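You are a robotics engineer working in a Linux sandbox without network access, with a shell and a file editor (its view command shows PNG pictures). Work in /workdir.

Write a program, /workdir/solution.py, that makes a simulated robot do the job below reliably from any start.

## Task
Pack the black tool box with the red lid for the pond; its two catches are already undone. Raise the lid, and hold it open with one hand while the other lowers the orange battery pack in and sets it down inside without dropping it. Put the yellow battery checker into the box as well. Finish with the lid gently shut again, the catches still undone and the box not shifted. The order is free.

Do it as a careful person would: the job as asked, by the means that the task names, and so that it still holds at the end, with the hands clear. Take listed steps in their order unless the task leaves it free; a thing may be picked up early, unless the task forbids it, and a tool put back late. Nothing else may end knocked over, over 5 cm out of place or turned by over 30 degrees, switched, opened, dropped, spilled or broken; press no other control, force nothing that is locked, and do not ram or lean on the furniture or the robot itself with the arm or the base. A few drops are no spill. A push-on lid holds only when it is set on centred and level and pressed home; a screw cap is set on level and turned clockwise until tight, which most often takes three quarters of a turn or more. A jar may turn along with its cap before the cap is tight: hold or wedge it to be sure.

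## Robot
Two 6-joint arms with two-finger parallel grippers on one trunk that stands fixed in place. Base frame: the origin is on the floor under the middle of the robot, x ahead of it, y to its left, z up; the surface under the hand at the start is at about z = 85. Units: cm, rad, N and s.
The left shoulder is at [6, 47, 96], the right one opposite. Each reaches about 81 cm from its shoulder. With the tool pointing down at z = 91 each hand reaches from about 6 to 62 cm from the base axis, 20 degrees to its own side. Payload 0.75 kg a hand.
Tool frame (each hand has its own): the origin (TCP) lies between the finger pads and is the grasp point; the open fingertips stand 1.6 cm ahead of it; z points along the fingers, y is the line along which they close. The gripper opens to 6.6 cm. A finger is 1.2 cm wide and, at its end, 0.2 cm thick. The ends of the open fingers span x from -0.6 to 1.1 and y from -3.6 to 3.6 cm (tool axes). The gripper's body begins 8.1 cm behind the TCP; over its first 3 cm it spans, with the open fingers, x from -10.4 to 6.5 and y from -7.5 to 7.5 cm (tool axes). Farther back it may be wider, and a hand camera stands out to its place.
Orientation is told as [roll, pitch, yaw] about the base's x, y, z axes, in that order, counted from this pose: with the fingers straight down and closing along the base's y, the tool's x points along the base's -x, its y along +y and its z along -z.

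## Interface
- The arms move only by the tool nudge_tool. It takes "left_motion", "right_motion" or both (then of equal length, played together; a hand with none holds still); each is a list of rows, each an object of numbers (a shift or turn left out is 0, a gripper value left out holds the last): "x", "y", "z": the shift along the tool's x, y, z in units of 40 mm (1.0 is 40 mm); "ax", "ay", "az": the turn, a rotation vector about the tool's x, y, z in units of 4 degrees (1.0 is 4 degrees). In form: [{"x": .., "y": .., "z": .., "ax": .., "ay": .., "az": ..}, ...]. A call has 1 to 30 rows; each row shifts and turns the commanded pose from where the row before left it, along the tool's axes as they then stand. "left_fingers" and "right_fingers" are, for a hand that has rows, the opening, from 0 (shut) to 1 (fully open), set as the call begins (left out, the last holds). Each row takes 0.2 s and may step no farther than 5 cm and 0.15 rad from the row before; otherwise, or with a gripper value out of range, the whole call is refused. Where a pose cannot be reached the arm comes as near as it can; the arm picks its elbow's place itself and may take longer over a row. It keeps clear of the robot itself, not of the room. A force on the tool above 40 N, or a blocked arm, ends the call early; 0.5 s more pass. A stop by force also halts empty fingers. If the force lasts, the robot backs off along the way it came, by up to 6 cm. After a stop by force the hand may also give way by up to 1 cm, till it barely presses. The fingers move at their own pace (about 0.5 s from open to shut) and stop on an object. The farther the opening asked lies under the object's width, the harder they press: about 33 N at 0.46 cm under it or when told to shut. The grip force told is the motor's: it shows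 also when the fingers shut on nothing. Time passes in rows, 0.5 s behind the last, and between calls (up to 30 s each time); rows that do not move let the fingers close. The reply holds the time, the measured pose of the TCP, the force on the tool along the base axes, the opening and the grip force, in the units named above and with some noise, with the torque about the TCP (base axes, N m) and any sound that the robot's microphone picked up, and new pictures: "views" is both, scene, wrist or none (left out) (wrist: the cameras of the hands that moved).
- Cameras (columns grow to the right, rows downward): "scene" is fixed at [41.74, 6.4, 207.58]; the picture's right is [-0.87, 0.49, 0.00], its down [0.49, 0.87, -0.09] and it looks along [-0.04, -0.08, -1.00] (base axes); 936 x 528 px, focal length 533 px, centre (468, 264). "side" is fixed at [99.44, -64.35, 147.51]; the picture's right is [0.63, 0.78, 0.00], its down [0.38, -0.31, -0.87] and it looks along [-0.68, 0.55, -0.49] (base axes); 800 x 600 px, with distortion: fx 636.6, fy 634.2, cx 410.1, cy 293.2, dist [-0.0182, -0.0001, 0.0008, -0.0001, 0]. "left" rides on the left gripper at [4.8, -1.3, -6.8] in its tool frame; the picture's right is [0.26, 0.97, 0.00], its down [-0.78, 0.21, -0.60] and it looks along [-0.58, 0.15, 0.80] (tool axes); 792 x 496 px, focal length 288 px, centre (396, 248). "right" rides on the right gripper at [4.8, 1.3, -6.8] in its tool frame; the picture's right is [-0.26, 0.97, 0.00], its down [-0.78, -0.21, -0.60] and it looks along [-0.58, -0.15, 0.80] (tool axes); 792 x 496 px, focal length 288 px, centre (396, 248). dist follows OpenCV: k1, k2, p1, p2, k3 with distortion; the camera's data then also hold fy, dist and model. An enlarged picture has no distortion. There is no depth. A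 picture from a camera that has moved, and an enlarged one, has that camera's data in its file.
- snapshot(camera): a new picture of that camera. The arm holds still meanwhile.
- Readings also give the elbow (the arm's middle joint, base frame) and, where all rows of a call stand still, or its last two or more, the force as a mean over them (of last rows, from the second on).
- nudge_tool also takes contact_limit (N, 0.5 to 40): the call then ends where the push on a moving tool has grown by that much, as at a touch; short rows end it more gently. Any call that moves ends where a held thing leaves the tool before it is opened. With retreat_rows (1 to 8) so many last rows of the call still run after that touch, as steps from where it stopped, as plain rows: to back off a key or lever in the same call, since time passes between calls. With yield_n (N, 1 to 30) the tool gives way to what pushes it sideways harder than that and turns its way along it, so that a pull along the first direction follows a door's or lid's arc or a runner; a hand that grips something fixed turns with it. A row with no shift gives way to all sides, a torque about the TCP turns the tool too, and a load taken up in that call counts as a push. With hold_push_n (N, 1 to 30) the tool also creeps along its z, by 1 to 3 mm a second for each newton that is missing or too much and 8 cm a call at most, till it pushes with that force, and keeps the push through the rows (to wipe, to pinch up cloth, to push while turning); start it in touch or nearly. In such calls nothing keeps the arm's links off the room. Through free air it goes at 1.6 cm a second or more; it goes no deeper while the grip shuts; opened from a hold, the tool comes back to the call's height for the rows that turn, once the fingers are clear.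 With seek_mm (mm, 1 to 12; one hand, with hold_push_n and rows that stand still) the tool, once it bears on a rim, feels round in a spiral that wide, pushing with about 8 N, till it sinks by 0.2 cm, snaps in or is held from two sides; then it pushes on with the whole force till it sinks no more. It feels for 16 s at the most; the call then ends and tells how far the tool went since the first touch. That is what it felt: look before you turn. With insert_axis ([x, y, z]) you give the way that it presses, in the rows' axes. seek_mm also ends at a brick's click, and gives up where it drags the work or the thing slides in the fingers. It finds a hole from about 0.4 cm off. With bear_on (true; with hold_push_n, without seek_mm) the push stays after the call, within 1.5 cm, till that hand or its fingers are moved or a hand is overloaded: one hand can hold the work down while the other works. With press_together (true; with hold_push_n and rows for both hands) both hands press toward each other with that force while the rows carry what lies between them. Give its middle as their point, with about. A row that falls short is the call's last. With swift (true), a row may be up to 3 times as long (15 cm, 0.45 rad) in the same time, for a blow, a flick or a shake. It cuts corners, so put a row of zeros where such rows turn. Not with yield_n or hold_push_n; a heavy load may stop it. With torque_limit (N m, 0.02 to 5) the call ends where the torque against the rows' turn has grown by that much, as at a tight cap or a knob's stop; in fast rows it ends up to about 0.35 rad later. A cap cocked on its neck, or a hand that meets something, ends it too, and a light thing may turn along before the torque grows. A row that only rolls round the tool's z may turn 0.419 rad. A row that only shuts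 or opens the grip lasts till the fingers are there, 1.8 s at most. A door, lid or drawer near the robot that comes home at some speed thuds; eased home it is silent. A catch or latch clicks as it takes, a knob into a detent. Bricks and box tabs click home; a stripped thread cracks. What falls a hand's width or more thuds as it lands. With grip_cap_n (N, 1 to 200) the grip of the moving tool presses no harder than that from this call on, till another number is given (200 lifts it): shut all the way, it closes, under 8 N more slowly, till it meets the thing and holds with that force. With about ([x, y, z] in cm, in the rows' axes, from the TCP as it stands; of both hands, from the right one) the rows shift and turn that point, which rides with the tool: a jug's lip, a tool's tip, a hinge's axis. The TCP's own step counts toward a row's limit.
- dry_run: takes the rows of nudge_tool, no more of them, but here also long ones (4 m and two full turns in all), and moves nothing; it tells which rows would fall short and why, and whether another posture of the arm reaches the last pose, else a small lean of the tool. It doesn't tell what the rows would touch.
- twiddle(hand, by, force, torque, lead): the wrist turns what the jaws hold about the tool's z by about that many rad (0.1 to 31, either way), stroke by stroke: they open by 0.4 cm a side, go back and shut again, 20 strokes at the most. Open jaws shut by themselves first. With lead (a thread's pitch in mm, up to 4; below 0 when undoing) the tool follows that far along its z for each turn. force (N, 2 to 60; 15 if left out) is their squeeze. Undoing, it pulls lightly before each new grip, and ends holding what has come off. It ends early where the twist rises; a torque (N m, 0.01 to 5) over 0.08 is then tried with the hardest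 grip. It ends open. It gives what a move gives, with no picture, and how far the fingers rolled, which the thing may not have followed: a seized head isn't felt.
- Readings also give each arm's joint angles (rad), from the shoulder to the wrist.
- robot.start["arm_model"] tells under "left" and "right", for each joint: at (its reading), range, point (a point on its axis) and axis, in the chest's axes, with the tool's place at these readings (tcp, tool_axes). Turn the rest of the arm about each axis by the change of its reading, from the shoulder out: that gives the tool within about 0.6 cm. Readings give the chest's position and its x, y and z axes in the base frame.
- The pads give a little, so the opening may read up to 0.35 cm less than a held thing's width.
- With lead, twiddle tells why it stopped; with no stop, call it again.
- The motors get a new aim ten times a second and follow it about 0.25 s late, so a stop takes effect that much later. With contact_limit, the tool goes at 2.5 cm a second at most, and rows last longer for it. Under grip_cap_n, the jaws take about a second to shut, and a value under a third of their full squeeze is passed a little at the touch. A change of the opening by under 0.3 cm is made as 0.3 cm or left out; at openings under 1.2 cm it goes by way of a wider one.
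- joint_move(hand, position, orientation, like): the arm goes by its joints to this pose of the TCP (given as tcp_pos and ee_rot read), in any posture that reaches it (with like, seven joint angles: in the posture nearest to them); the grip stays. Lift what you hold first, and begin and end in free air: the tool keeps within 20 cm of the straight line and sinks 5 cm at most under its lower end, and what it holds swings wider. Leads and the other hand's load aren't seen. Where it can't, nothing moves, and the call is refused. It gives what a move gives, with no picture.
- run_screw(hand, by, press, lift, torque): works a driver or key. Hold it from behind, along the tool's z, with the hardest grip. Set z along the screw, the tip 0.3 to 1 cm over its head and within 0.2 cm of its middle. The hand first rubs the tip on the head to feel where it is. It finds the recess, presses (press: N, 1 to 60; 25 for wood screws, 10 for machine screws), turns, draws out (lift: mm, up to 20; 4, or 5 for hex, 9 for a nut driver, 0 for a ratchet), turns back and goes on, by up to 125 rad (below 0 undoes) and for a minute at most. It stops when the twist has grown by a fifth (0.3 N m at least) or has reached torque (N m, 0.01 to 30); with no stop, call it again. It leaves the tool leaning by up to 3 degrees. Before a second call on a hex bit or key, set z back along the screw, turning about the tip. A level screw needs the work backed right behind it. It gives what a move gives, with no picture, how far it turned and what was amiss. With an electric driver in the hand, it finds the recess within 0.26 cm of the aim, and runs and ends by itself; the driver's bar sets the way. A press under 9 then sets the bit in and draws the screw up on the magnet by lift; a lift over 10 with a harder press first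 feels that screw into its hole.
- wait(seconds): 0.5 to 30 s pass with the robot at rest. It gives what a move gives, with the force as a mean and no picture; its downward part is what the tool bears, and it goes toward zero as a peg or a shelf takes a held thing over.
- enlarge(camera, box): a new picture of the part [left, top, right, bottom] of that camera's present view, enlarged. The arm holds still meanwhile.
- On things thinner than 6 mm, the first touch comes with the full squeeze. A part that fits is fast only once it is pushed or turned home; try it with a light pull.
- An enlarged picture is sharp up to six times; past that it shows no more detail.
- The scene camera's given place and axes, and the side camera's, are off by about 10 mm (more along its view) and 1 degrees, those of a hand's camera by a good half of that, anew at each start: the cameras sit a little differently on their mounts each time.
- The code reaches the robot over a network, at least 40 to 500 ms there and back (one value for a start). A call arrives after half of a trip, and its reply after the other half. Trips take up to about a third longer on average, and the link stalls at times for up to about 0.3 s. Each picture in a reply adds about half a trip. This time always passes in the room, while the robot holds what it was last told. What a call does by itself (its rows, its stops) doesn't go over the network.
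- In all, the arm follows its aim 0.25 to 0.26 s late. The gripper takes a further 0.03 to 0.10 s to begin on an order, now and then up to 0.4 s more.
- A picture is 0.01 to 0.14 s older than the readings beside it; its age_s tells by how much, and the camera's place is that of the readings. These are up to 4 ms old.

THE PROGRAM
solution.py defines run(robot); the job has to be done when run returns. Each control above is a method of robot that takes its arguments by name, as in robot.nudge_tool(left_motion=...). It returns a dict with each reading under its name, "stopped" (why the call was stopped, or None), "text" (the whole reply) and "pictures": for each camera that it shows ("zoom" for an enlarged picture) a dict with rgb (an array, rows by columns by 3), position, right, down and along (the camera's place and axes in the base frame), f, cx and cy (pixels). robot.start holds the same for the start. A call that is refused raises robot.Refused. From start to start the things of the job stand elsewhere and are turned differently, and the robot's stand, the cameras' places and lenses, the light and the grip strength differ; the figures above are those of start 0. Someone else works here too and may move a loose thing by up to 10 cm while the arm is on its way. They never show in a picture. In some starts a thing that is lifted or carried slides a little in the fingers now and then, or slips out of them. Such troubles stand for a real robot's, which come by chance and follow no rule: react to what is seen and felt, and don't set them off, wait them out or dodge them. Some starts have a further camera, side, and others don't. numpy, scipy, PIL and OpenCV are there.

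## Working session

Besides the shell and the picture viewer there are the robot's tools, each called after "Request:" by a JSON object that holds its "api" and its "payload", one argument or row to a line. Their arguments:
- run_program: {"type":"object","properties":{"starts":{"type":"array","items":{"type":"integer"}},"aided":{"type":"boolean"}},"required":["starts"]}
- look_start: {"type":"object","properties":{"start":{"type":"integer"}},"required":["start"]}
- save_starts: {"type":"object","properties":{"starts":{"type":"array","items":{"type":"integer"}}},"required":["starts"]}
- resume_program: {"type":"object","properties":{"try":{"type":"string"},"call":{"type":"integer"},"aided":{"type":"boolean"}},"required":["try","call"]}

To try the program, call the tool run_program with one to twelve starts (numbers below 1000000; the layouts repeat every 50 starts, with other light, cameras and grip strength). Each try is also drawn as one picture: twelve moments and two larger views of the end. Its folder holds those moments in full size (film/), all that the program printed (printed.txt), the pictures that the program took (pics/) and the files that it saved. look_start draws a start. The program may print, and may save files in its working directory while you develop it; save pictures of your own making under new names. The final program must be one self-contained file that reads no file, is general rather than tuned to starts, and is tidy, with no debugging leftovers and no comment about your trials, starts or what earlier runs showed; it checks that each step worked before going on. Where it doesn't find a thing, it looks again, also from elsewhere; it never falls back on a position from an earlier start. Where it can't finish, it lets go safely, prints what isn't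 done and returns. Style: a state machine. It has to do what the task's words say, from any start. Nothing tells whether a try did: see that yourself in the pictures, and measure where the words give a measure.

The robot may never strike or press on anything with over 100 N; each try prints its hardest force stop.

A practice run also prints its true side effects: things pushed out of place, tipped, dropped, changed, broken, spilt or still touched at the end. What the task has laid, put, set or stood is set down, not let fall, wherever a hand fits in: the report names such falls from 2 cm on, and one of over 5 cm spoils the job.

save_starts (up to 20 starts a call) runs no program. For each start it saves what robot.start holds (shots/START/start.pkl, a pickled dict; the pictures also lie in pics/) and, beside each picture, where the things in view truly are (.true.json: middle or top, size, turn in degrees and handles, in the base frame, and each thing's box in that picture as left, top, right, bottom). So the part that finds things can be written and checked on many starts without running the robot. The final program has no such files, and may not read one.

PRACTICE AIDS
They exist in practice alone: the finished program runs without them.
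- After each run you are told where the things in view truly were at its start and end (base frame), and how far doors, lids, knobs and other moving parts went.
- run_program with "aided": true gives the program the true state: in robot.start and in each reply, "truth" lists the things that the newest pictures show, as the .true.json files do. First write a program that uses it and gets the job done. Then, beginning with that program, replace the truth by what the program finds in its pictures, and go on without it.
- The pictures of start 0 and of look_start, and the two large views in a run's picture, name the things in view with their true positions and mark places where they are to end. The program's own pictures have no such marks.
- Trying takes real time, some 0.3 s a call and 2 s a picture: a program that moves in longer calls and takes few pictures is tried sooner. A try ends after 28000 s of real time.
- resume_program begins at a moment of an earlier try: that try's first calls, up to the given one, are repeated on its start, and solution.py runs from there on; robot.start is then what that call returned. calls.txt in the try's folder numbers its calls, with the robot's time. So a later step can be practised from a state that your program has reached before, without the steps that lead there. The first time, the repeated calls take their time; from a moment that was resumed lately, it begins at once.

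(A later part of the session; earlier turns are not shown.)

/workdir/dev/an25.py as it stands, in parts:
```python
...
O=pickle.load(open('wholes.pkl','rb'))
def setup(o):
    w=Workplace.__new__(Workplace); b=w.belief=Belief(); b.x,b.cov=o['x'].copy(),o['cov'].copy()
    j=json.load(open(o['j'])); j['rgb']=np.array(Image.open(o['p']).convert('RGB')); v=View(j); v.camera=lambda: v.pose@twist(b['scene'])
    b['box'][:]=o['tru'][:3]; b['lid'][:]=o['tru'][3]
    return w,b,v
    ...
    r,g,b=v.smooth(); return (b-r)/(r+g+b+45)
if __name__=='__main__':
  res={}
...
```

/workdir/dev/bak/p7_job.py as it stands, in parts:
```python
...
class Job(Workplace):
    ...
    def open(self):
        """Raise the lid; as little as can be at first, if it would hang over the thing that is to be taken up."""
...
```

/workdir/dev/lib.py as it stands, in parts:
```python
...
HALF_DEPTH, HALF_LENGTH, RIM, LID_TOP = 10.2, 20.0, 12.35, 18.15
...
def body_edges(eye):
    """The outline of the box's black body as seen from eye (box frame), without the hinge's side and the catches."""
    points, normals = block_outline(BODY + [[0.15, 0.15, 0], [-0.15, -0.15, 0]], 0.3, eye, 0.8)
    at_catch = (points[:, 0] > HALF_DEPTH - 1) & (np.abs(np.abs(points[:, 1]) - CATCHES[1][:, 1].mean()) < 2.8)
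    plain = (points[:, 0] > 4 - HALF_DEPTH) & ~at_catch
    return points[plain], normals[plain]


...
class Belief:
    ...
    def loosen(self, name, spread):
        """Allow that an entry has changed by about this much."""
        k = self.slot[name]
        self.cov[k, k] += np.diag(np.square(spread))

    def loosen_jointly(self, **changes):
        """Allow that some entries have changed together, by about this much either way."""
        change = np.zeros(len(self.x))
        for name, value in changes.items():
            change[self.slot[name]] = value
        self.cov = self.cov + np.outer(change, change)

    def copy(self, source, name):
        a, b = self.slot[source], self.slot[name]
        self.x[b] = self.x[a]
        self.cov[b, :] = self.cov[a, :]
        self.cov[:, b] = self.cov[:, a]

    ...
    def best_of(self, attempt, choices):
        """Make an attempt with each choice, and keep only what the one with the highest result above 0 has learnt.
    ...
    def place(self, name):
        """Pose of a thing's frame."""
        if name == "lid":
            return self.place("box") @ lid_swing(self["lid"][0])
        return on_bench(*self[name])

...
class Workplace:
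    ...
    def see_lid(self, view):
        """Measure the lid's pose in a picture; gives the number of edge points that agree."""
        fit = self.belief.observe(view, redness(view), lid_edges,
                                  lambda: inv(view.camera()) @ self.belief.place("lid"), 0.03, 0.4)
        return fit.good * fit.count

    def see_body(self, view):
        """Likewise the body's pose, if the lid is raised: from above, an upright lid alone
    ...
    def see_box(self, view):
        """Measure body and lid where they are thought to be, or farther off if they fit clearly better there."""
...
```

```bash
cd /workdir/dev && python3 - <<'E'
def sub(f,a,b):
    s=open(f).read(); assert s.count(a)==1,(f,a,s.count(a)); open(f,'w').write(s.replace(a,b))
sub('p3_vision.py','''    """The outline of the box's black body as seen from eye (box frame), without the hinge's side and the catches."""''','''    """Where the rim of the box's black body stands out as seen from eye (box frame), but for hinge and catches."""''')
sub('p3_vision.py',"plain = (points[:, 0] > 4 - HALF_DEPTH) & ~at_catch","plain = (points[:, 0] > 4 - HALF_DEPTH) & (points[:, 2] > RIM - 0.35) & ~at_catch")
E
cat p[1-7]_*.py > lib.py; cat > an26.py <<'E'
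from an25 import *
import sys
from multiprocessing import Pool
def lid_only(w,v): return w.see_lid(v)
def now(w,v): return w.see_box(v)
def both(w,v):
    def near(c):
        doubt,first=c
        w.belief.loosen("box", doubt*np.array([1,1,.04])); w.belief.loosen("lid",[.04*doubt])
        if first: body,lid=w.see_body(v),w.see_lid(v)
        else: lid,body=w.see_lid(v),w.see_body(v)
        return lid and (body+lid)*(1-.06*doubt)
    return w.belief.best_of(near,((0,1),(0,0),(2.5,1),(2.5,0)))[0]
M=[lid_only,now,both]
def one(k):
    o=O[k]; rng=np.random.default_rng(k); R=[]
    for scale in (.4,1.5):
        w,b,v=setup(o); yaw=o['tru'][2]; s=rng.choice([-1,1])*scale*rng.uniform(.6,1.6); d=np.array([np.cos(yaw),np.sin(yaw)])
        b['box'][:]+=np.append(2*s*d*np.sin(o['tru'][3]),0)+scale*rng.normal(size=3)*[.7,.7,.025]; b['lid'][:]+=.1*s+scale*rng.normal()*.03
        b.loosen('box',[.4,.4,.015]); b.loosen('lid',[.03]); b.loosen_jointly(box=np.append(2*d*np.sin(o['tru'][3]),0),lid=.1)
        x,c=b.x.copy(),b.cov.copy()
        for f in M:
            b.x,b.cov=x.copy(),c.copy(); r=f(w,v)
            R.append((r>0,np.linalg.norm(b['box'][:2]-o['tru'][:2]),np.degrees(abs(b['lid'][0]-o['tru'][3]))))
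    return R
if __name__=='__main__':
    R=np.array(Pool(2).map(one,range(len(O)))).reshape(len(O),2,len(M),3)
    for s in (0,1):
        for m,f in enumerate(M):
            r=R[:,s,m]; ok=r[:,0]>0; bad=ok&((r[:,1]>1)|(r[:,2]>3.5))
            print(s,f.__name__,'notfound',(~ok).sum(),'wrong',bad.sum(),np.percentile(r[ok,1],[50,90]),np.percentile(r[ok,2],[50,90]),[(O[k]['p'][8:].replace('/pics','')[:-10],*r[k,1:].round(1).tolist()) for k in np.flatnonzero(bad)] if m else '')
E
OMP_NUM_THREADS=1 OPENBLAS_NUM_THREADS=1 python3 an26.py
```

```text
0 lid_only notfound 0 wrong 1 [0.18 0.48] [0.3  0.69] 
0 now notfound 0 wrong 1 [0.12 0.47] [0.29 0.67] [('026_start253/073', 1.2, 3.0)]
0 both notfound 0 wrong 1 [0.12 0.47] [0.29 0.67] [('026_start253/073', 1.2, 3.0)]
1 lid_only notfound 6 wrong 12 [0.26 1.77] [0.3  3.52] 
1 now notfound 0 wrong 5 [0.16 0.61] [0.25 1.61] [('026_start113/162', 6.6, 28.6), ('026_start127/071', 2.9, 12.0), ('026_start127/135', 3.3, 9.6), ('026_start253/073', 1.3, 3.0), ('026_start253/201', 3.1, 8.3)]
1 both notfound 0 wrong 4 [0.17 0.61] [0.24 1.21] [('026_start113/162', 6.3, 17.0), ('026_start127/135', 3.3, 9.6), ('026_start253/073', 1.3, 3.0), ('026_start253/201', 3.1, 8.3)]
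```

```bash
cd /workdir/dev && python3 - <<'E'
s=open('an26.py').read()
s=s.replace("M=[lid_only,now,both]",'''def slid(w,v):
    b=w.belief
    def near(s):
        if s:
            b['box'][:2]+=s*b.place('box')[:2,0]*np.sin(b['lid'][0]); b['lid'][:]+=s/20
            b.loosen('box',[2,2,.08]); b.loosen('lid',[.08])
        body,lid=w.see_body(v),w.see_lid(v)
        return lid and (body+lid)*(.85 if s else 1)
    return b.best_of(near,(0,-3,3))[0]
M=[now,slid]''').replace("if m else ''","")
open('an26.py','w').write(s)
E
OMP_NUM_THREADS=1 OPENBLAS_NUM_THREADS=1 python3 an26.py
```

```text
0 now notfound 0 wrong 1 [0.12 0.47] [0.29 0.67] [('026_start253/073', 1.2, 3.0)]
0 slid notfound 0 wrong 1 [0.12 0.47] [0.29 0.67] [('026_start253/073', 1.2, 3.0)]
1 now notfound 0 wrong 5 [0.16 0.61] [0.25 1.61] [('026_start113/162', 6.6, 28.6), ('026_start127/071', 2.9, 12.0), ('026_start127/135', 3.3, 9.6), ('026_start253/073', 1.3, 3.0), ('026_start253/201', 3.1, 8.3)]
1 slid notfound 0 wrong 5 [0.14 0.64] [0.24 2.22] [('026_start127/071', 2.8, 8.1), ('026_start127/135', 3.3, 9.6), ('026_start134/078', 1.7, 5.2), ('026_start253/073', 1.3, 3.0), ('026_start253/201', 3.1, 8.3)]
```

```bash
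cd /workdir/dev; ls -la; cat build.sh; wc -l p[1-7]_*.py; awk 'length>120 {print FILENAME": "FNR}' p[1-7]_*.py; ls /workdir
```

```text
total 166704
drwxr-xr-x 3 agent agent      4096 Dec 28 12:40 .
drwxr-xr-x 7 agent agent      4096 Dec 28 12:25 ..
-rw-r--r-- 1 agent agent    122164 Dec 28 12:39 a.jpg
-rw-r--r-- 1 agent agent      1468 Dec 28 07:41 an1.py
-rw-r--r-- 1 agent agent       726 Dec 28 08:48 an10.py
-rw-r--r-- 1 agent agent       732 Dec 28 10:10 an11.py
-rw-r--r-- 1 agent agent       800 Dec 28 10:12 an12.py
-rw-r--r-- 1 agent agent       783 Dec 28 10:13 an13.py
-rw-r--r-- 1 agent agent       867 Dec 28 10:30 an14.py
-rw-r--r-- 1 agent agent       574 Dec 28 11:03 an15.py
-rw-r--r-- 1 agent agent       237 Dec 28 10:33 an16.py
-rw-r--r-- 1 agent agent       563 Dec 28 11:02 an17.py
-rw-r--r-- 1 agent agent      1775 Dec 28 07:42 an2.py
-rw-r--r-- 1 agent agent      2351 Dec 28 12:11 an20.py
-rw-r--r-- 1 agent agent      1935 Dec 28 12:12 an21.py
-rw-r--r-- 1 agent agent      1834 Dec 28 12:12 an22.py
-rw-r--r-- 1 agent agent      1143 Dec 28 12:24 an23.py
-rw-r--r-- 1 agent agent      2119 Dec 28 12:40 an24.py
-rw-r--r-- 1 agent agent      1559 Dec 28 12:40 an25.py
-rw-r--r-- 1 agent agent      2029 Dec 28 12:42 an26.py
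-rw-r--r-- 1 agent agent      2703 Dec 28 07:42 an3.py
-rw-r--r-- 1 agent agent       649 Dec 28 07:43 an4.py
-rw-r--r-- 1 agent agent      3813 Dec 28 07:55 an5.py
-rw-r--r-- 1 agent agent      1070 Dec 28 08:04 an6.py
-rw-r--r-- 1 agent agent       870 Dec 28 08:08 an7.py
-rw-r--r-- 1 agent agent      1169 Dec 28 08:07 an8.py
-rw-r--r-- 1 agent agent      1108 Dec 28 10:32 an9.py
drwxr-xr-x 2 agent agent      4096 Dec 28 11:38 bak
-rwxr-xr-x 1 agent agent       199 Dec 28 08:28 build.sh
-rwxr-xr-x 1 agent agent       171 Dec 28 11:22 buildf.sh
-rw-r--r-- 1 agent agent       605 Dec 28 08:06 c1.py
-rw-r--r-- 1 agent agent      1872 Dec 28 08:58 c10.py
-rw-r--r-- 1 agent agent      1331 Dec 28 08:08 c2.py
-rw-r--r-- 1 agent agent       723 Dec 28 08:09 c3.py
-rw-r--r-- 1 agent agent       635 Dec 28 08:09 c4.py
-rw-r--r-- 1 agent agent       572 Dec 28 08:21 c5.py
-rw-r--r-- 1 agent agent       800 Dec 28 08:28 c6.py
-rw-r--r-- 1 agent agent       776 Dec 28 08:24 c7.py
-rw-r--r-- 1 agent agent      1256 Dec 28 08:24 c8.py
-rw-r--r-- 1 agent agent       601 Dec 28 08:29 c9.py
-rw-r--r-- 1 agent agent     70657 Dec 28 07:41 cams.pkl
-rw-r--r-- 1 agent agent      2984 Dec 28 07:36 collect.py
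-rw-r--r-- 1 agent agent      6117 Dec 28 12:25 debug.py
-rw-r--r-- 1 agent agent      1694 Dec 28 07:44 exp1.py
-rw-r--r-- 1 agent agent      1920 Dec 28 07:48 exp2.py
-rw-r--r-- 1 agent agent      3668 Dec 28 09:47 exp3.py
-rw-r--r-- 1 agent agent      2692 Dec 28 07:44 exp_common.py
-rw-r--r-- 1 agent agent      1448 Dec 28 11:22 faults.py
-rw-r--r-- 1 agent agent       185 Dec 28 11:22 faults_cfg.py
-rw-r--r-- 1 agent agent       692 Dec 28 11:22 faults_head.py
-rw-r--r-- 1 agent agent      6611 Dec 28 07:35 fit0.py
-rw-r--r-- 1 agent agent       938 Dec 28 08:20 fr.py
-rw-r--r-- 1 agent agent     93367 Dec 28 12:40 lib.py
-rw-r--r-- 1 agent agent    940036 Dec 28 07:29 m0.jpg
-rw-r--r-- 1 agent agent    918502 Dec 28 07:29 m16.jpg
-rw-r--r-- 1 agent agent    959707 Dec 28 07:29 m24.jpg
-rw-r--r-- 1 agent agent    964942 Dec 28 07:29 m32.jpg
-rw-r--r-- 1 agent agent    916229 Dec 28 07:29 m8.jpg
-rw-r--r-- 1 agent agent       594 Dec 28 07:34 mont.py
-rw-r--r-- 1 agent agent      1153 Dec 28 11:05 o1.txt
-rw-r--r-- 1 agent agent      1170 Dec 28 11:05 o2.txt
-rw-r--r-- 1 agent agent      5167 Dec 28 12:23 p1_geom.py
-rw-r--r-- 1 agent agent      2899 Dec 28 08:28 p2_shapes.py
-rw-r--r-- 1 agent agent     17510 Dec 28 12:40 p3_vision.py
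-rw-r--r-- 1 agent agent      4353 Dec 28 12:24 p4_belief.py
-rw-r--r-- 1 agent agent      7089 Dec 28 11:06 p5_arm.py
-rw-r--r-- 1 agent agent     19174 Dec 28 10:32 p6_plan.bak
-rw-r--r-- 1 agent agent     19629 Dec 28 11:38 p6_plan.py
-rw-r--r-- 1 agent agent     31753 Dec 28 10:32 p7_job.bak
-rw-r--r-- 1 agent agent     36720 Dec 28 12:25 p7_job.py
-rwxr-xr-x 1 agent agent       210 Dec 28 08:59 show.sh
-rw-r--r-- 1 agent agent     94656 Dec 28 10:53 sol_dev.bak
-rw-r--r-- 1 agent agent       328 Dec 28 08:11 stub.py
-rw-r--r-- 1 agent agent      1665 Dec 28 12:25 summ.py
-rw-r--r-- 1 agent agent 164788242 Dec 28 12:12 tops.pkl
-rw-r--r-- 1 agent agent       304 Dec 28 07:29 util.py
-rw-r--r-- 1 agent agent      3802 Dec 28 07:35 views.pkl
-rw-r--r-- 1 agent agent    406547 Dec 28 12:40 wholes.pkl
#!/bin/bash
cd /workdir/dev
if [ "$1" = final ]; then cat p[1-7]_*.py > ../solution.py; else cat p[1-7]_*.py debug.py > ../solution.py; fi
python3 -m py_compile ../solution.py; rm -rf ../__pycache__
  141 p1_geom.py
   56 p2_shapes.py
  339 p3_vision.py
  101 p4_belief.py
  158 p5_arm.py
  371 p6_plan.py
  752 p7_job.py
 1918 total
dev
pics
runs
shots
solution.py
start0
```

```bash
cd /workdir/dev; cat p1_geom.py p2_shapes.py p3_vision.py
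```

```text
"""Packs the battery pack and the battery checker into the tool box and shuts its lid gently.

Models of the lid and of the things are fitted to the pictures, and a Kalman filter joins these fits
into the things' places and the errors of the arms and cameras. One hand holds the lid while the other
stows a thing. The state machine is the class Job at the end.
"""
import copy
from collections import namedtuple

import cv2
import numpy as np
from scipy.ndimage import map_coordinates
from scipy.sparse import csr_matrix
from scipy.sparse.csgraph import dijkstra
from scipy.spatial.transform import Rotation

# ---------------------------------------------------------------- geometry (cm, rad)

BENCH_Z = 85.0


def rot(axis, angle):
    """Rotation matrices about the x (0), y (1) or z (2) axis."""
    angle = np.asarray(angle, float)
    i, j = (axis + 1) % 3, (axis + 2) % 3
    m = np.zeros(angle.shape + (3, 3))
    m[..., axis, axis] = 1
    m[..., i, i] = m[..., j, j] = np.cos(angle)
    m[..., j, i] = np.sin(angle)
    m[..., i, j] = -np.sin(angle)
    return m


def frame(r=np.eye(3), p=(0, 0, 0)):
    """4 x 4 poses from rotations and positions."""
    r, p = np.asarray(r, float), np.asarray(p, float)
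    t = np.zeros(np.broadcast_shapes(r.shape[:-2], p.shape[:-1]) + (4, 4))
    t[..., :3, :3], t[..., :3, 3], t[..., 3, 3] = r, p, 1
    return t


def shift(x=0.0, y=0.0, z=0.0):
    return frame(p=np.stack(np.broadcast_arrays(x, y, z), -1))


def inv(t):
    r = np.swapaxes(t[..., :3, :3], -1, -2)
    return frame(r, -(r @ t[..., :3, 3:])[..., 0])


def apply(t, points):
    """Points (n x 3) carried by one pose or by many."""
    return points @ np.swapaxes(t[..., :3, :3], -1, -2) + t[..., None, :3, 3]


def twist(v):
    """The pose with rotation vector v[:3] and position v[3:6]."""
    return frame(Rotation.from_rotvec(v[:3]).as_matrix(), v[3:6])


def untwist(t):
    return np.concatenate([Rotation.from_matrix(t[:3, :3]).as_rotvec(), t[:3, 3]])


def blend(a, b, s):
    """The pose a part s of the way from a to b."""
    return a @ twist(s * untwist(inv(a) @ b))


def gap(a, b):
    """Distance and angle between two poses."""
    v = untwist(inv(a) @ b)
    return np.linalg.norm(v[3:]), np.linalg.norm(v[:3])


def wrap(angle, period=2 * np.pi):
    return (angle + period / 2) % period - period / 2


def yaw_of(t):
    return np.arctan2(t[..., 1, 0], t[..., 0, 0])


def on_bench(x, y, yaw):
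    return frame(rot(2, yaw), np.stack(np.broadcast_arrays(x, y, BENCH_Z), -1))


def pointing(heading, dip, roll=0.0):
    """Tool axes with the fingers toward heading, dip under the level, closing level at roll 0."""
    return rot(2, heading) @ rot(1, np.pi / 2 + np.asarray(dip)) @ rot(2, roll)


class Kinematics:
    """One arm. Angles: waist, shoulder, elbow, forearm roll, wrist pitch, wrist roll."""

    UPPER, FORE, HAND, CRANK, LEAST_FOLD = 30.59, 30.0, 20.0, 0.196, 0.36
    LOW = np.array([-3.0, -1.7, 0.75, -2.95, -1.75, -2.95])
    HIGH = np.array([3.0, 1.15, 2.75, 2.95, 2.1, 2.95])

    def __init__(self, start, hand):
        model = start["arm_model"][hand]
        self.shoulder = np.add(start["chest position"], model["point"][1])
        sign = np.sign(model["axis"][0][2])
        self.signs = np.array([sign, 1, 1, sign, 1, sign])

    def from_readings(self, angles):
        return np.delete(np.array(angles, float), 2) * self.signs

    def to_readings(self, q):
        return np.insert(q * self.signs, 2, 0).tolist()

    def chain(self, q):
        """Elbow, wrist and tool pose at the angles q."""
        waist = rot(2, q[..., 0])
        elbow = self.shoulder + self.UPPER * (waist @ rot(1, q[..., 1] + self.CRANK))[..., 2]
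        fore = waist @ rot(1, q[..., 1] + q[..., 2])
        wrist = elbow + self.FORE * fore[..., 2]
        r = fore @ rot(2, q[..., 3]) @ rot(1, q[..., 4]) @ rot(2, q[..., 5])
        return elbow, wrist, frame(r, wrist + self.HAND * r[..., 2])

    def forward(self, q):
        return self.chain(q)[2]

    def inverse(self, t, bend=1):
        """Angles for tool poses; bend is the wrist pitch's sign. Out of reach, the elbow stays a little bent."""
        d = t[..., :3, 3] - self.HAND * t[..., :3, 2] - self.shoulder
        a, b = self.UPPER, self.FORE
        waist = np.arctan2(d[..., 1], d[..., 0])
        fold = np.arccos(np.clip(((d ** 2).sum(-1) - a * a - b * b) / (2 * a * b), -1, np.cos(self.LEAST_FOLD)))
        upper = (np.arctan2(np.hypot(d[..., 0], d[..., 1]), d[..., 2])
                 - np.arctan2(b * np.sin(fold), a + b * np.cos(fold)))
        m = np.swapaxes(rot(2, waist) @ rot(1, upper + fold), -1, -2) @ t[..., :3, :3]
        return np.stack([waist, upper - self.CRANK, fold + self.CRANK,
                         np.arctan2(bend * m[..., 1, 2], bend * m[..., 0, 2]),
                         bend * np.arccos(np.clip(m[..., 2, 2], -1, 1)),
                         np.arctan2(bend * m[..., 2, 1], -bend * m[..., 2, 0])], -1)

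    def slack(self, q):
        """How far the angles are from the joints' ends and from a straight wrist."""
        return np.minimum(np.minimum(q - self.LOW, self.HIGH - q).min(-1), np.abs(q[..., 4]) - 0.3)


# ---------------------------------------------------------------- shapes
# Box frame: origin on the bench under the box's middle, x toward the catches, y along the hinge.

HALF_DEPTH, HALF_LENGTH, RIM, LID_TOP = 10.2, 20.0, 12.35, 18.15
WALL, FLOOR = 0.5, 0.4
HINGE = np.array([-10.55, 0.0, 12.4])
LIP_FRONT, LIP_UNDER, LIP_HALF = 11.75, 12.75, 3.5
BAR_HALF, BAR_TOP = 7.15, 21.25


def span(x0, x1, y0, y1, z0, z1):
    return np.array([[x0, y0, z0], [x1, y1, z1]], float)


BODY = span(-HALF_DEPTH, HALF_DEPTH, -HALF_LENGTH, HALF_LENGTH, 0, RIM)
LID = span(-HALF_DEPTH, HALF_DEPTH, -HALF_LENGTH, HALF_LENGTH, RIM + 0.05, LID_TOP)
LIP = span(HALF_DEPTH - 0.3, LIP_FRONT, -LIP_HALF, LIP_HALF, LIP_UNDER, LIP_UNDER + 0.9)
BAR = span(-0.88, 0.88, -BAR_HALF, BAR_HALF, BAR_TOP - 1.0, BAR_TOP)
POSTS = [span(-0.92, 0.92, y, y + 0.95, LID_TOP, BAR_TOP - 1.0) for y in (-7.2, 6.25)]
KEEPERS = [span(HALF_DEPTH - 0.3, 11.6, y, y + 3.4, 12.5, 13.5) for y in (-12.9, 9.5)]
CATCHES = [span(HALF_DEPTH, 16.2, y, y + 4.4, 7.0, 10.6) for y in (-13.4, 9.0)]
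UPPER_WALLS = [span(x, x + WALL, -HALF_LENGTH, HALF_LENGTH, 6, RIM) for x in (-HALF_DEPTH, HALF_DEPTH - WALL)] + [
    span(-HALF_DEPTH, HALF_DEPTH, y, y + WALL, 6, RIM) for y in (-HALF_LENGTH, HALF_LENGTH - WALL)]
LID_FRONT = span(HALF_DEPTH - 0.3, LIP_FRONT, -13, 13, 12.5, 13.7)
HANDLE = span(-0.9, 0.9, -7.2, 7.2, LID_TOP, BAR_TOP)

FULL_OPENING, TIP = 6.6, 1.6
# Balls (x, y, z, radius) that cover a finger, counted from its pad, and the rest of the hand.
FINGER = np.array([[0.2, 0.1, 1.1, 0.55], [0.2, 0.35, 0.0, 0.95], [-0.4, 0.75, -1.7, 1.0], [0.8, 0.75, -1.7, 1.0],
                   [-1.2, 1.2, -3.7, 1.3], [1.4, 1.2, -3.7, 1.3], [-1.1, 1.3, -5.7, 1.3], [1.3, 1.3, -5.7, 1.3]])
PALM = np.array([[x, y, -8.4, 1.9] for x in (-1, 1) for y in (-6, -2, 2, 6)]
                + [[5.3, 0, -7.8, 2.0], [-8.4, 0, -10.8, 3.1], [-5, 0, -12, 1.8],
                   [-1, 0, -12, 3.2], [0, 0, -16, 3.2], [0, 0, -20, 3.7]])


def lid_swing(angle):
    """What opening the lid by this angle does to points in the box frame."""
    return frame(p=HINGE) @ frame(rot(1, -np.asarray(angle, float))) @ frame(p=-HINGE)


FINGERS_FROM = len(PALM) + 12


def hand_balls(kin, q, width):
    """Centres and radii of balls that cover the palm, the forearm (8), the upper arm (4) and the fingers."""
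    elbow, wrist, tool = kin.chain(q)
    s = np.linspace(0, 0.88, 8)[:, None]
    fore = elbow[..., None, :] * (1 - s) + wrist[..., None, :] * s
    s = np.linspace(0.2, 0.85, 4)[:, None]
    upper = kin.shoulder * (1 - s) + elbow[..., None, :] * s
    finger = FINGER + [0, width / 2, 0, 0]
    fingers = np.vstack([finger, finger * [1, -1, 1, 1]])
    centres = np.concatenate([apply(tool, PALM[:, :3]), fore, upper, apply(tool, fingers[:, :3])], -2)
    return centres, np.concatenate([PALM[:, 3], [4.5, 3.5], np.full(6, 3.3), np.full(4, 4.5), fingers[:, 3]])


# ---------------------------------------------------------------- seeing

class View:
    """A picture with its camera; free marks the pixels that the hand's own fingers don't cover."""

    def __init__(self, picture):
        self.rgb = picture["rgb"].astype(np.float32)
        self.f, self.centre = picture["f"], np.array([picture["cx"], picture["cy"]]) - 0.5
        u, _, v = np.linalg.svd(np.column_stack([picture["right"], picture["down"], picture["along"]]))
        self.pose = frame(u @ v, picture["position"])
        self.free = np.ones(self.rgb.shape[:2], np.uint8)

    def project(self, points):
        """Pixels of points given in the camera's frame."""
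        return self.centre + self.f * points[..., :2] / np.maximum(points[..., 2:], 0.2)

    def project_edges(self, pose, points, normals):
        """Pixels of a model's edge points, the normals' directions there, and which lie before the camera."""
        seen = apply(pose, points)
        pixels = self.project(seen)
        out = self.project(apply(pose, points + 0.01 * normals)) - pixels
        return pixels, out / (np.linalg.norm(out, axis=-1, keepdims=True) + 1e-12), seen[..., 2] > 2

    def on_level(self, pixels, z, pose):
        """Where the rays through pixels meet the level z when the camera has this pose."""
        rays = np.column_stack([(np.atleast_2d(pixels) - self.centre) / self.f,
                                np.ones(np.size(pixels) // 2)]) @ pose[:3, :3].T
        return pose[:3, 3] + rays * ((z - pose[2, 3]) / np.minimum(rays[:, 2:], -1e-3))

    def sample(self, image, pixels, order=1):
        return map_coordinates(image, [pixels[..., 1], pixels[..., 0]], order=order, cval=0)

    def outline(self, points):
        return cv2.convexHull(np.clip(self.project(points), -2e4, 2e4).round().astype(np.int32))

    def cover(self, points):
        """Mark the convex body with these corners (camera frame) as in the way."""
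        cv2.fillConvexPoly(self.free, self.outline(points), 0)

    def cover_rays(self, blocked):
        """Mark the pixels as in the way for whose rays (unit vectors, camera frame) blocked is true."""
        height, width = self.free.shape
        pixels = np.indices((height // 3, width // 3))[::-1].reshape(2, -1).T * 3 + 1
        rays = np.column_stack([(pixels - self.centre) / self.f, np.ones(len(pixels))])
        hit = blocked(rays / np.linalg.norm(rays, axis=1, keepdims=True)).reshape(height // 3, -1)
        self.free = self.free & ~cv2.resize(hit.astype(np.uint8), (width, height), interpolation=cv2.INTER_NEAREST)

    def cover_balls(self, centres, radii):
        tangents = np.sqrt(np.maximum((centres ** 2).sum(1) - radii ** 2, 0))
        self.cover_rays(lambda rays: (rays @ centres.T > tangents).any(1))

    def cover_block(self, pose, block):
        self.cover_rays(lambda rays: np.isfinite(ray_hits(block, inv(pose)[:3, 3], rays @ pose[:3, :3])))

    def smooth(self, sigma=0.8):
        return cv2.GaussianBlur(self.rgb, (0, 0), sigma).transpose(2, 0, 1)


def redness(view):
    r, g, b = view.smooth()
    return np.minimum(r - 2 * g + b, 1.5 * (r - b)) / (r + g + b + 90)


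def corners(block):
    return np.array([[x, y, z] for x in block[:, 0] for y in block[:, 1] for z in block[:, 2]])


def ray_hits(block, eye, rays):
    """The part of each ray's length at which it enters the block, or infinity."""
    t = (block[:, None] - eye) / np.where(np.abs(rays) < 1e-9, 1e-9, rays)
    near, far = t.min(0).max(1), t.max(0).min(1)
    return np.where((near < far) & (near > 0), near, np.inf)


def block_outline(block, radius, eye, step, flat_foot=False):
    """Points on the outline of a rounded block as seen from eye, and the outward normals there."""
    points, normals = [np.zeros((0, 3))], [np.zeros((0, 3))]
    for axis, (a, b) in enumerate([(1, 2), (0, 2), (0, 1)]):
        low, high = block[0, axis] + radius + 0.1, block[1, axis] - radius - 0.1
        along = np.linspace(low, high, max(3, int((high - low) / step)))
        for i, j in ((0, 0), (0, 1), (1, 0), (1, 1)):
            r = 0.05 if flat_foot and b == 2 and j == 0 else radius
            core, n = np.zeros(3), np.zeros(3)
            core[a], core[b] = block[i, a] + r * (1 - 2 * i), block[j, b] + r * (1 - 2 * j)
            n[a], n[b] = eye[b] - core[b], core[a] - eye[a]
            n *= np.sign(n[a] * (2 * i - 1)) / np.linalg.norm(n)
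            if n[b] * (2 * j - 1) > 0:
                points.append(core + r * n + along[:, None] * np.eye(3)[axis])
                normals.append(np.tile(n, (len(along), 1)))
    return np.vstack(points), np.vstack(normals)


# Block, rounding, sampling step, whether it is red.
LID_PARTS = [(LID, 0.65, 0.8, True), (LIP, 0.2, 0.3, True), (BAR, 0.3, 0.5, False)] + [
    (post, 0.15, 0.3, False) for post in POSTS]


def lid_edges(eye):
    """Borders of the lid's red as seen from eye (lid frame): points, and normals that lead out of the red."""
    blocks = [part[0] for part in LID_PARTS] + KEEPERS
    colours = np.array([part[3] for part in LID_PARTS] + [2, 2])
    fine = np.clip(np.linalg.norm(np.maximum(np.abs(eye - LID.mean(0)) - (LID[1] - LID[0]) / 2, 0)) / 20, 0.45, 1)
    points, normals = [], []
    for k, (block, radius, step, red) in enumerate(LID_PARTS):
        p, n = block_outline(block, radius, eye, fine * step, flat_foot=k == 0)
        others = [i for i in range(len(blocks)) if i != k]
        beside = np.array([ray_hits(blocks[i], eye, p + 0.25 * n - eye) for i in others])
        before = np.array([ray_hits(blocks[i], eye, p - 0.15 * n - eye) for i in others]).min(0)
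        backdrop = np.where(np.isfinite(beside.min(0)), colours[others][beside.argmin(0)], 0)
        seen = (backdrop == (not red)) & (before > 1 - 0.4 / np.linalg.norm(p - eye, axis=1))
        points.append(p[seen])
        normals.append(n[seen] * (1 if red else -1))
    return np.vstack(points), np.vstack(normals)


def body_edges(eye):
    """Where the rim of the box's black body stands out as seen from eye (box frame), but for hinge and catches."""
    points, normals = block_outline(BODY + [[0.15, 0.15, 0], [-0.15, -0.15, 0]], 0.3, eye, 0.8)
    at_catch = (points[:, 0] > HALF_DEPTH - 1) & (np.abs(np.abs(points[:, 1]) - CATCHES[1][:, 1].mean()) < 2.8)
    plain = (points[:, 0] > 4 - HALF_DEPTH) & (points[:, 2] > RIM - 0.35) & ~at_catch
    return points[plain], normals[plain]


def find_steps(view, image, pixels, directions, reach, least):
    """Along each direction, the place near the pixel where the image falls most steeply."""
    s = np.linspace(-reach, reach, 2 * int(min(2 * reach, 30)) + 1)
    track = pixels[:, None] + s[:, None] * directions[:, None]
    wide = max(1.5, s[1] - s[0]) * directions[:, None]
    fall = view.sample(image, track - wide) - view.sample(image, track + wide)
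    free = np.minimum(view.sample(view.free, track - wide, 0), view.sample(view.free, track + wide, 0))
    score = fall * free * (1 - 0.4 * (s / reach) ** 2)
    rows, k = np.arange(len(pixels)), np.clip(score.argmax(1), 1, len(s) - 2)
    left, mid, right = fall[rows, k - 1], fall[rows, k], fall[rows, k + 1]
    fine = np.clip((left - right) / np.minimum(2 * (left - 2 * mid + right), -1e-6), -0.5, 0.5)
    found = (score[rows, k] > least) & (mid >= np.maximum(left, right) - 0.1 * least)
    return s[k] + fine * (s[1] - s[0]), found, free[:, len(s) // 2] > 0


class Fit:
    """Fits a model's edges to a picture, near the pose guess (camera frame). x is the twist from
    there, with the covariance prior before and cov after; share is the part of the edges that agree."""

    def __init__(self, view, image, edges, guess, prior, x, reaches, least):
        weights = np.linalg.inv(prior)
        self.x, self.cov, self.count, self.share = np.array(x, float), prior, 0, 0.0
        for reach in reaches:
            pose = guess @ twist(self.x)
            points, normals = edges(inv(pose)[:3, 3])
            pixels, out, ahead = view.project_edges(pose, points, normals)
            offset, found, free = find_steps(view, image, pixels, out, reach, least)
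            found &= free & ahead
            if found.sum() < 8:
                self.count, self.share = 0, 0.0
                break
            slope = np.stack([((view.project(apply(guess @ twist(self.x + d), points)) - pixels) * out).sum(1)[found]
                              for d in 1e-4 * np.eye(6)], 1) / 1e-4
            offset, step = offset[found], np.zeros(6)
            noise = 0.5 + 0.12 * reach
            for scale in (4, 3, 2, 1.5, 1, 1):
                trust = (1 + ((offset - slope @ step) / (scale * noise)) ** 2) ** -1.5 / (6 * noise ** 2)
                self.cov = np.linalg.inv((slope.T * trust) @ slope + weights)
                step = self.cov @ ((slope.T * trust) @ offset - weights @ self.x)
            self.x += step
            self.count = int((np.abs(offset - slope @ step) < 2.5 * noise).sum())
            self.share = self.count / (free & ahead).sum()
        self.pose = guess @ twist(self.x)


def search(view, image, edges, guess, prior, least, tries=500):
    """The best fit, begun from the poses among many likely ones that show most contrast along the edges."""
    points, normals = edges(inv(guess)[:3, 3])
    xs = np.random.default_rng(0).multivariate_normal(np.zeros(6), 1.5 * prior, tries, method="eigh")
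    xs[0] = 0
    poses = guess @ frame(Rotation.from_rotvec(xs[:, :3]).as_matrix(), xs[:, 3:])
    pixels, out, ahead = view.project_edges(poses, points, normals)
    if not ahead[0].any():
        return Fit(view, image, edges, guess, prior, xs[0], [3], least)
    scatter = np.median(np.abs(((pixels - pixels[0]) * out[0]).sum(-1))[:, ahead[0]])
    wide = float(np.clip(0.8 * scatter, 3, 16))
    soft = cv2.GaussianBlur(image, (0, 0), wide / 2)
    fall = view.sample(soft, pixels - wide * out) - view.sample(soft, pixels + wide * out)
    free = view.sample(view.free, pixels - wide * out, 0) * view.sample(view.free, pixels + wide * out, 0)
    score = (np.tanh(fall / (3 * least)) * free * ahead).sum(1)
    reaches = [max(3.0, k * wide) for k in (1.8, 1.2, 0.8, 0.5, 0.3)] + [3.0]
    fits = [Fit(view, image, edges, guess, prior, xs[k], reaches, least) for k in [0, *np.argsort(-score)[:3]]]
    return max(fits, key=lambda f: f.count - 0.5 * f.x @ np.linalg.solve(prior, f.x))


# A finger's outline as its hand's camera sees it: two ends of each edge, and roughly its outer side.
FINGER_EDGES = [([0.8, 0.21, 1.59], [1.58, 1.64, -2.04], [1, 1, 0.6], 22),
                ([-0.18, -0.02, 1.59], [-1.51, 0.34, -2.25], [-1, -1, 0.3], 22),
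                ([0.7, -0.01, 1.65], [-0.15, -0.02, 1.61], [0, -0.3, 1], 8)]


def finger_edges(width):
    def edges(eye):
        points, normals = [], []
        for mirror in ([1, 1, 1], [1, -1, 1]):
            for a, b, side, count in FINGER_EDGES:
                p = (np.linspace(a, b, count + 1)[1:] + [0, width / 2, 0]) * mirror
                n = np.cross(p[-1] - p[0], p - eye)
                n *= (np.sign(n @ np.multiply(side, mirror)) / np.linalg.norm(n, axis=1))[:, None]
                points.append(p)
                normals.append(n)
        return np.vstack(points), np.vstack(normals)
    return edges


def finger_hulls(width, margin=0.15):
    """Corners of two convex bodies that hold the fingers."""
    levels = [(1.65 + margin, -0.3, 0.85, 0.0, 0.25), (-3.9, -2.2, 2.2, 0.3, 2.5), (-6.5, -2.2, 2.7, 0.3, 2.7)]
    one = np.array([[x, y + width / 2, z] for z, x0, x1, y0, y1 in levels
                    for x in (x0 - margin, x1 + margin) for y in (y0 - margin, y1 + margin)])
    return one, one * [1, -1, 1]


def darkness(view):
    return -np.sqrt(view.smooth().mean(0) + 10)


def tints(view):
    """The logarithms of red over green and of green over blue."""
    r, g, b = view.smooth() + 14
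    return np.log(r / g), np.log(g / b)


def orangeness(view):
    u, v = tints(view)
    return np.minimum.reduce([u + v, 6 * u - 1.9 * v, 5 * v - 1.6 * u])


def yellowness(view):
    u, v = tints(view)
    return 2 * (v - 1.3 * np.abs(u)) + 0.2


def blobs(mask, close, thinnest):
    """The convex outlines and the areas of a mask's patches, with gaps closed, holes filled and thin parts cut off."""
    def contours(m):
        return cv2.findContours(m, cv2.RETR_EXTERNAL, cv2.CHAIN_APPROX_SIMPLE)[0]

    mask = cv2.morphologyEx(mask.astype(np.uint8), cv2.MORPH_CLOSE, np.ones((close, close), np.uint8))
    cv2.drawContours(mask, contours(mask), -1, 1, -1)
    mask = cv2.morphologyEx(mask, cv2.MORPH_OPEN, cv2.getStructuringElement(cv2.MORPH_ELLIPSE, (thinnest, thinnest)))
    patches = [(cv2.convexHull(c)[:, 0].astype(float), cv2.contourArea(c)) for c in contours(mask)]
    return [(hull, area) for hull, area in patches if area > 15]


def find_boxes(view, camera):
    """Places and turns of the red patches that match the shut lid, the best first. They may be turned end for end."""
    red, found = redness(view), []
    thinnest = 2 * int(3 * view.f / (camera[2, 3] - BENCH_Z - LID_TOP)) + 1
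    for level in (0.03, 0.05, 0.08, 0.12, 0.17):
        for hull, area in blobs(red > level, 5, min(thinnest, 41)):
            outline = view.on_level(hull, BENCH_Z + LID_TOP - 2, camera)[:, :2].astype(np.float32)
            middle, sides, turn = cv2.minAreaRect(outline)
            error = (abs(max(sides) - 2 * HALF_LENGTH - 0.6) + abs(min(sides) - 2 * HALF_DEPTH - 1.5)
                     + 10 * (1 - area / cv2.contourArea(hull.astype(np.float32))))
            if error < 8:
                found.append((error, [*middle, np.radians(turn + 90 * (sides[0] > sides[1]))]))
    return [place for _, place in sorted(found)]


def standing_block(size):
    return span(-size[0] / 2, size[0] / 2, -size[1] / 2, size[1] / 2, 0, size[2])


def block_edges(size):
    return lambda eye: block_outline(standing_block(size), 0.45, eye, 0.25)


def match_block(view, camera, hull, size, z):
    """How well a block that stands at the height z can fill a patch's outline (0 to 1), and its place and turn."""
    shape, cells = corners(standing_block(size - 0.25)), np.indices((64, 64))[::-1].transpose(1, 2, 0)
    pitch = 2.5 * np.ptp(hull, axis=0).max() / 64
    corner = (hull.min(0) + hull.max(0)) / 2 - 32 * pitch
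    visible = view.sample(view.free, corner + pitch * cells, 0) > 0

    def fill(pixels):
        outline = cv2.convexHull(np.clip(16 * (pixels - corner) / pitch, -2e4, 2e4).round().astype(np.int32))
        return cv2.fillConvexPoly(np.zeros((64, 64), np.uint8), outline, 1, shift=4) > 0

    def middle(mask):
        return view.on_level(corner + pitch * cells[mask].mean(0), z + size[2] / 2, camera)[0]

    patch, best = fill(hull) & visible, (0.0, None)
    for yaw in np.arange(18 * patch.any()) * np.pi / 18:
        place = middle(patch)
        for _ in range(4):
            whole = fill(view.project(apply(inv(camera) @ frame(rot(2, yaw), [*place[:2], z]), shape)))
            mask = whole & visible
            if not mask.any():
                break
            match = (mask & patch).sum() / ((mask | patch).sum() + 0.3 * (whole & ~visible).sum())
            best = max(best, (match, [*place[:2], yaw]), key=lambda b: b[0])
            place += middle(patch) - middle(mask)
    return best


def frontness(view, pose):
    """How much more the catches stand out at the front than at the back of a box with this pose (camera frame)."""
    x, y = np.meshgrid(np.linspace(12.2, 15.2, 6), [-0.8, 0, 0.8])
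    patch = np.column_stack([x.ravel(), y.ravel(), 9.4 - 0.33 * (x.ravel() - 10.5)])
    u, v = tints(view)
    colours, eye, signs = [3 * u, 3 * v, np.log(view.smooth().mean(0) + 20)], inv(pose)[:3, 3], []
    for face in (1, -1):
        contrasts = []
        for end in (-11.2, 11.2):
            points = (patch * [face, 1, 1] + np.outer([end, end - 4.5, end + 4.5], [0, 1, 0])[:, None]).reshape(-1, 3)
            pixels = view.project(apply(pose, points))
            hidden = ray_hits(span(-10.7, 10.7, -20, 20, 0, LID_TOP), eye, points - eye) < 1
            seen = ((view.sample(view.free, pixels, 0) > 0) & ~hidden).reshape(3, -1).all(0)
            if seen.sum() >= 6:
                means = np.array([view.sample(c, pixels).reshape(3, -1)[:, seen].mean(1) for c in colours]).T
                contrasts.append(min(0.8, np.linalg.norm(means[1:] - means[0], axis=1).min()))
        signs.append(sum(c - 0.2 for c in contrasts))
    return signs[0] - signs[1]


def clutter_map(view, camera, known):
    """A function that tells how far points are, seen from above, from all that isn't bare bench
    or one of the known bodies (their corners, base frame)."""
    u, v = tints(view)
    wood = (u > 0.02) & (u < 0.4) & (v > 0.06) & (u < 2.2 * v) & (view.smooth().mean(0) > 45)
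    wood = (wood | (view.smooth()[:2].min(0) > 225)).astype(np.uint8)
    for body in known:
        cv2.fillConvexPoly(wood, view.outline(apply(inv(camera), body)), 1)
    size = np.array([120, 200])
    origin = np.array([-20, -100])
    cells = np.indices(size).transpose(1, 2, 0) + origin
    pixels = view.project(apply(inv(camera), np.dstack([cells, np.full(size, BENCH_Z)])))
    bare = cv2.morphologyEx(cv2.medianBlur(view.sample(wood, pixels, 0), 3), cv2.MORPH_CLOSE, np.ones((3, 3), np.uint8))
    distance = cv2.distanceTransform(bare, cv2.DIST_L2, 5) - 0.5

    def clutter(points):
        cell = np.clip(np.rint(points[..., :2] - origin).astype(int), 0, size - 1)
        return distance[cell[..., 0], cell[..., 1]]
    return clutter
```

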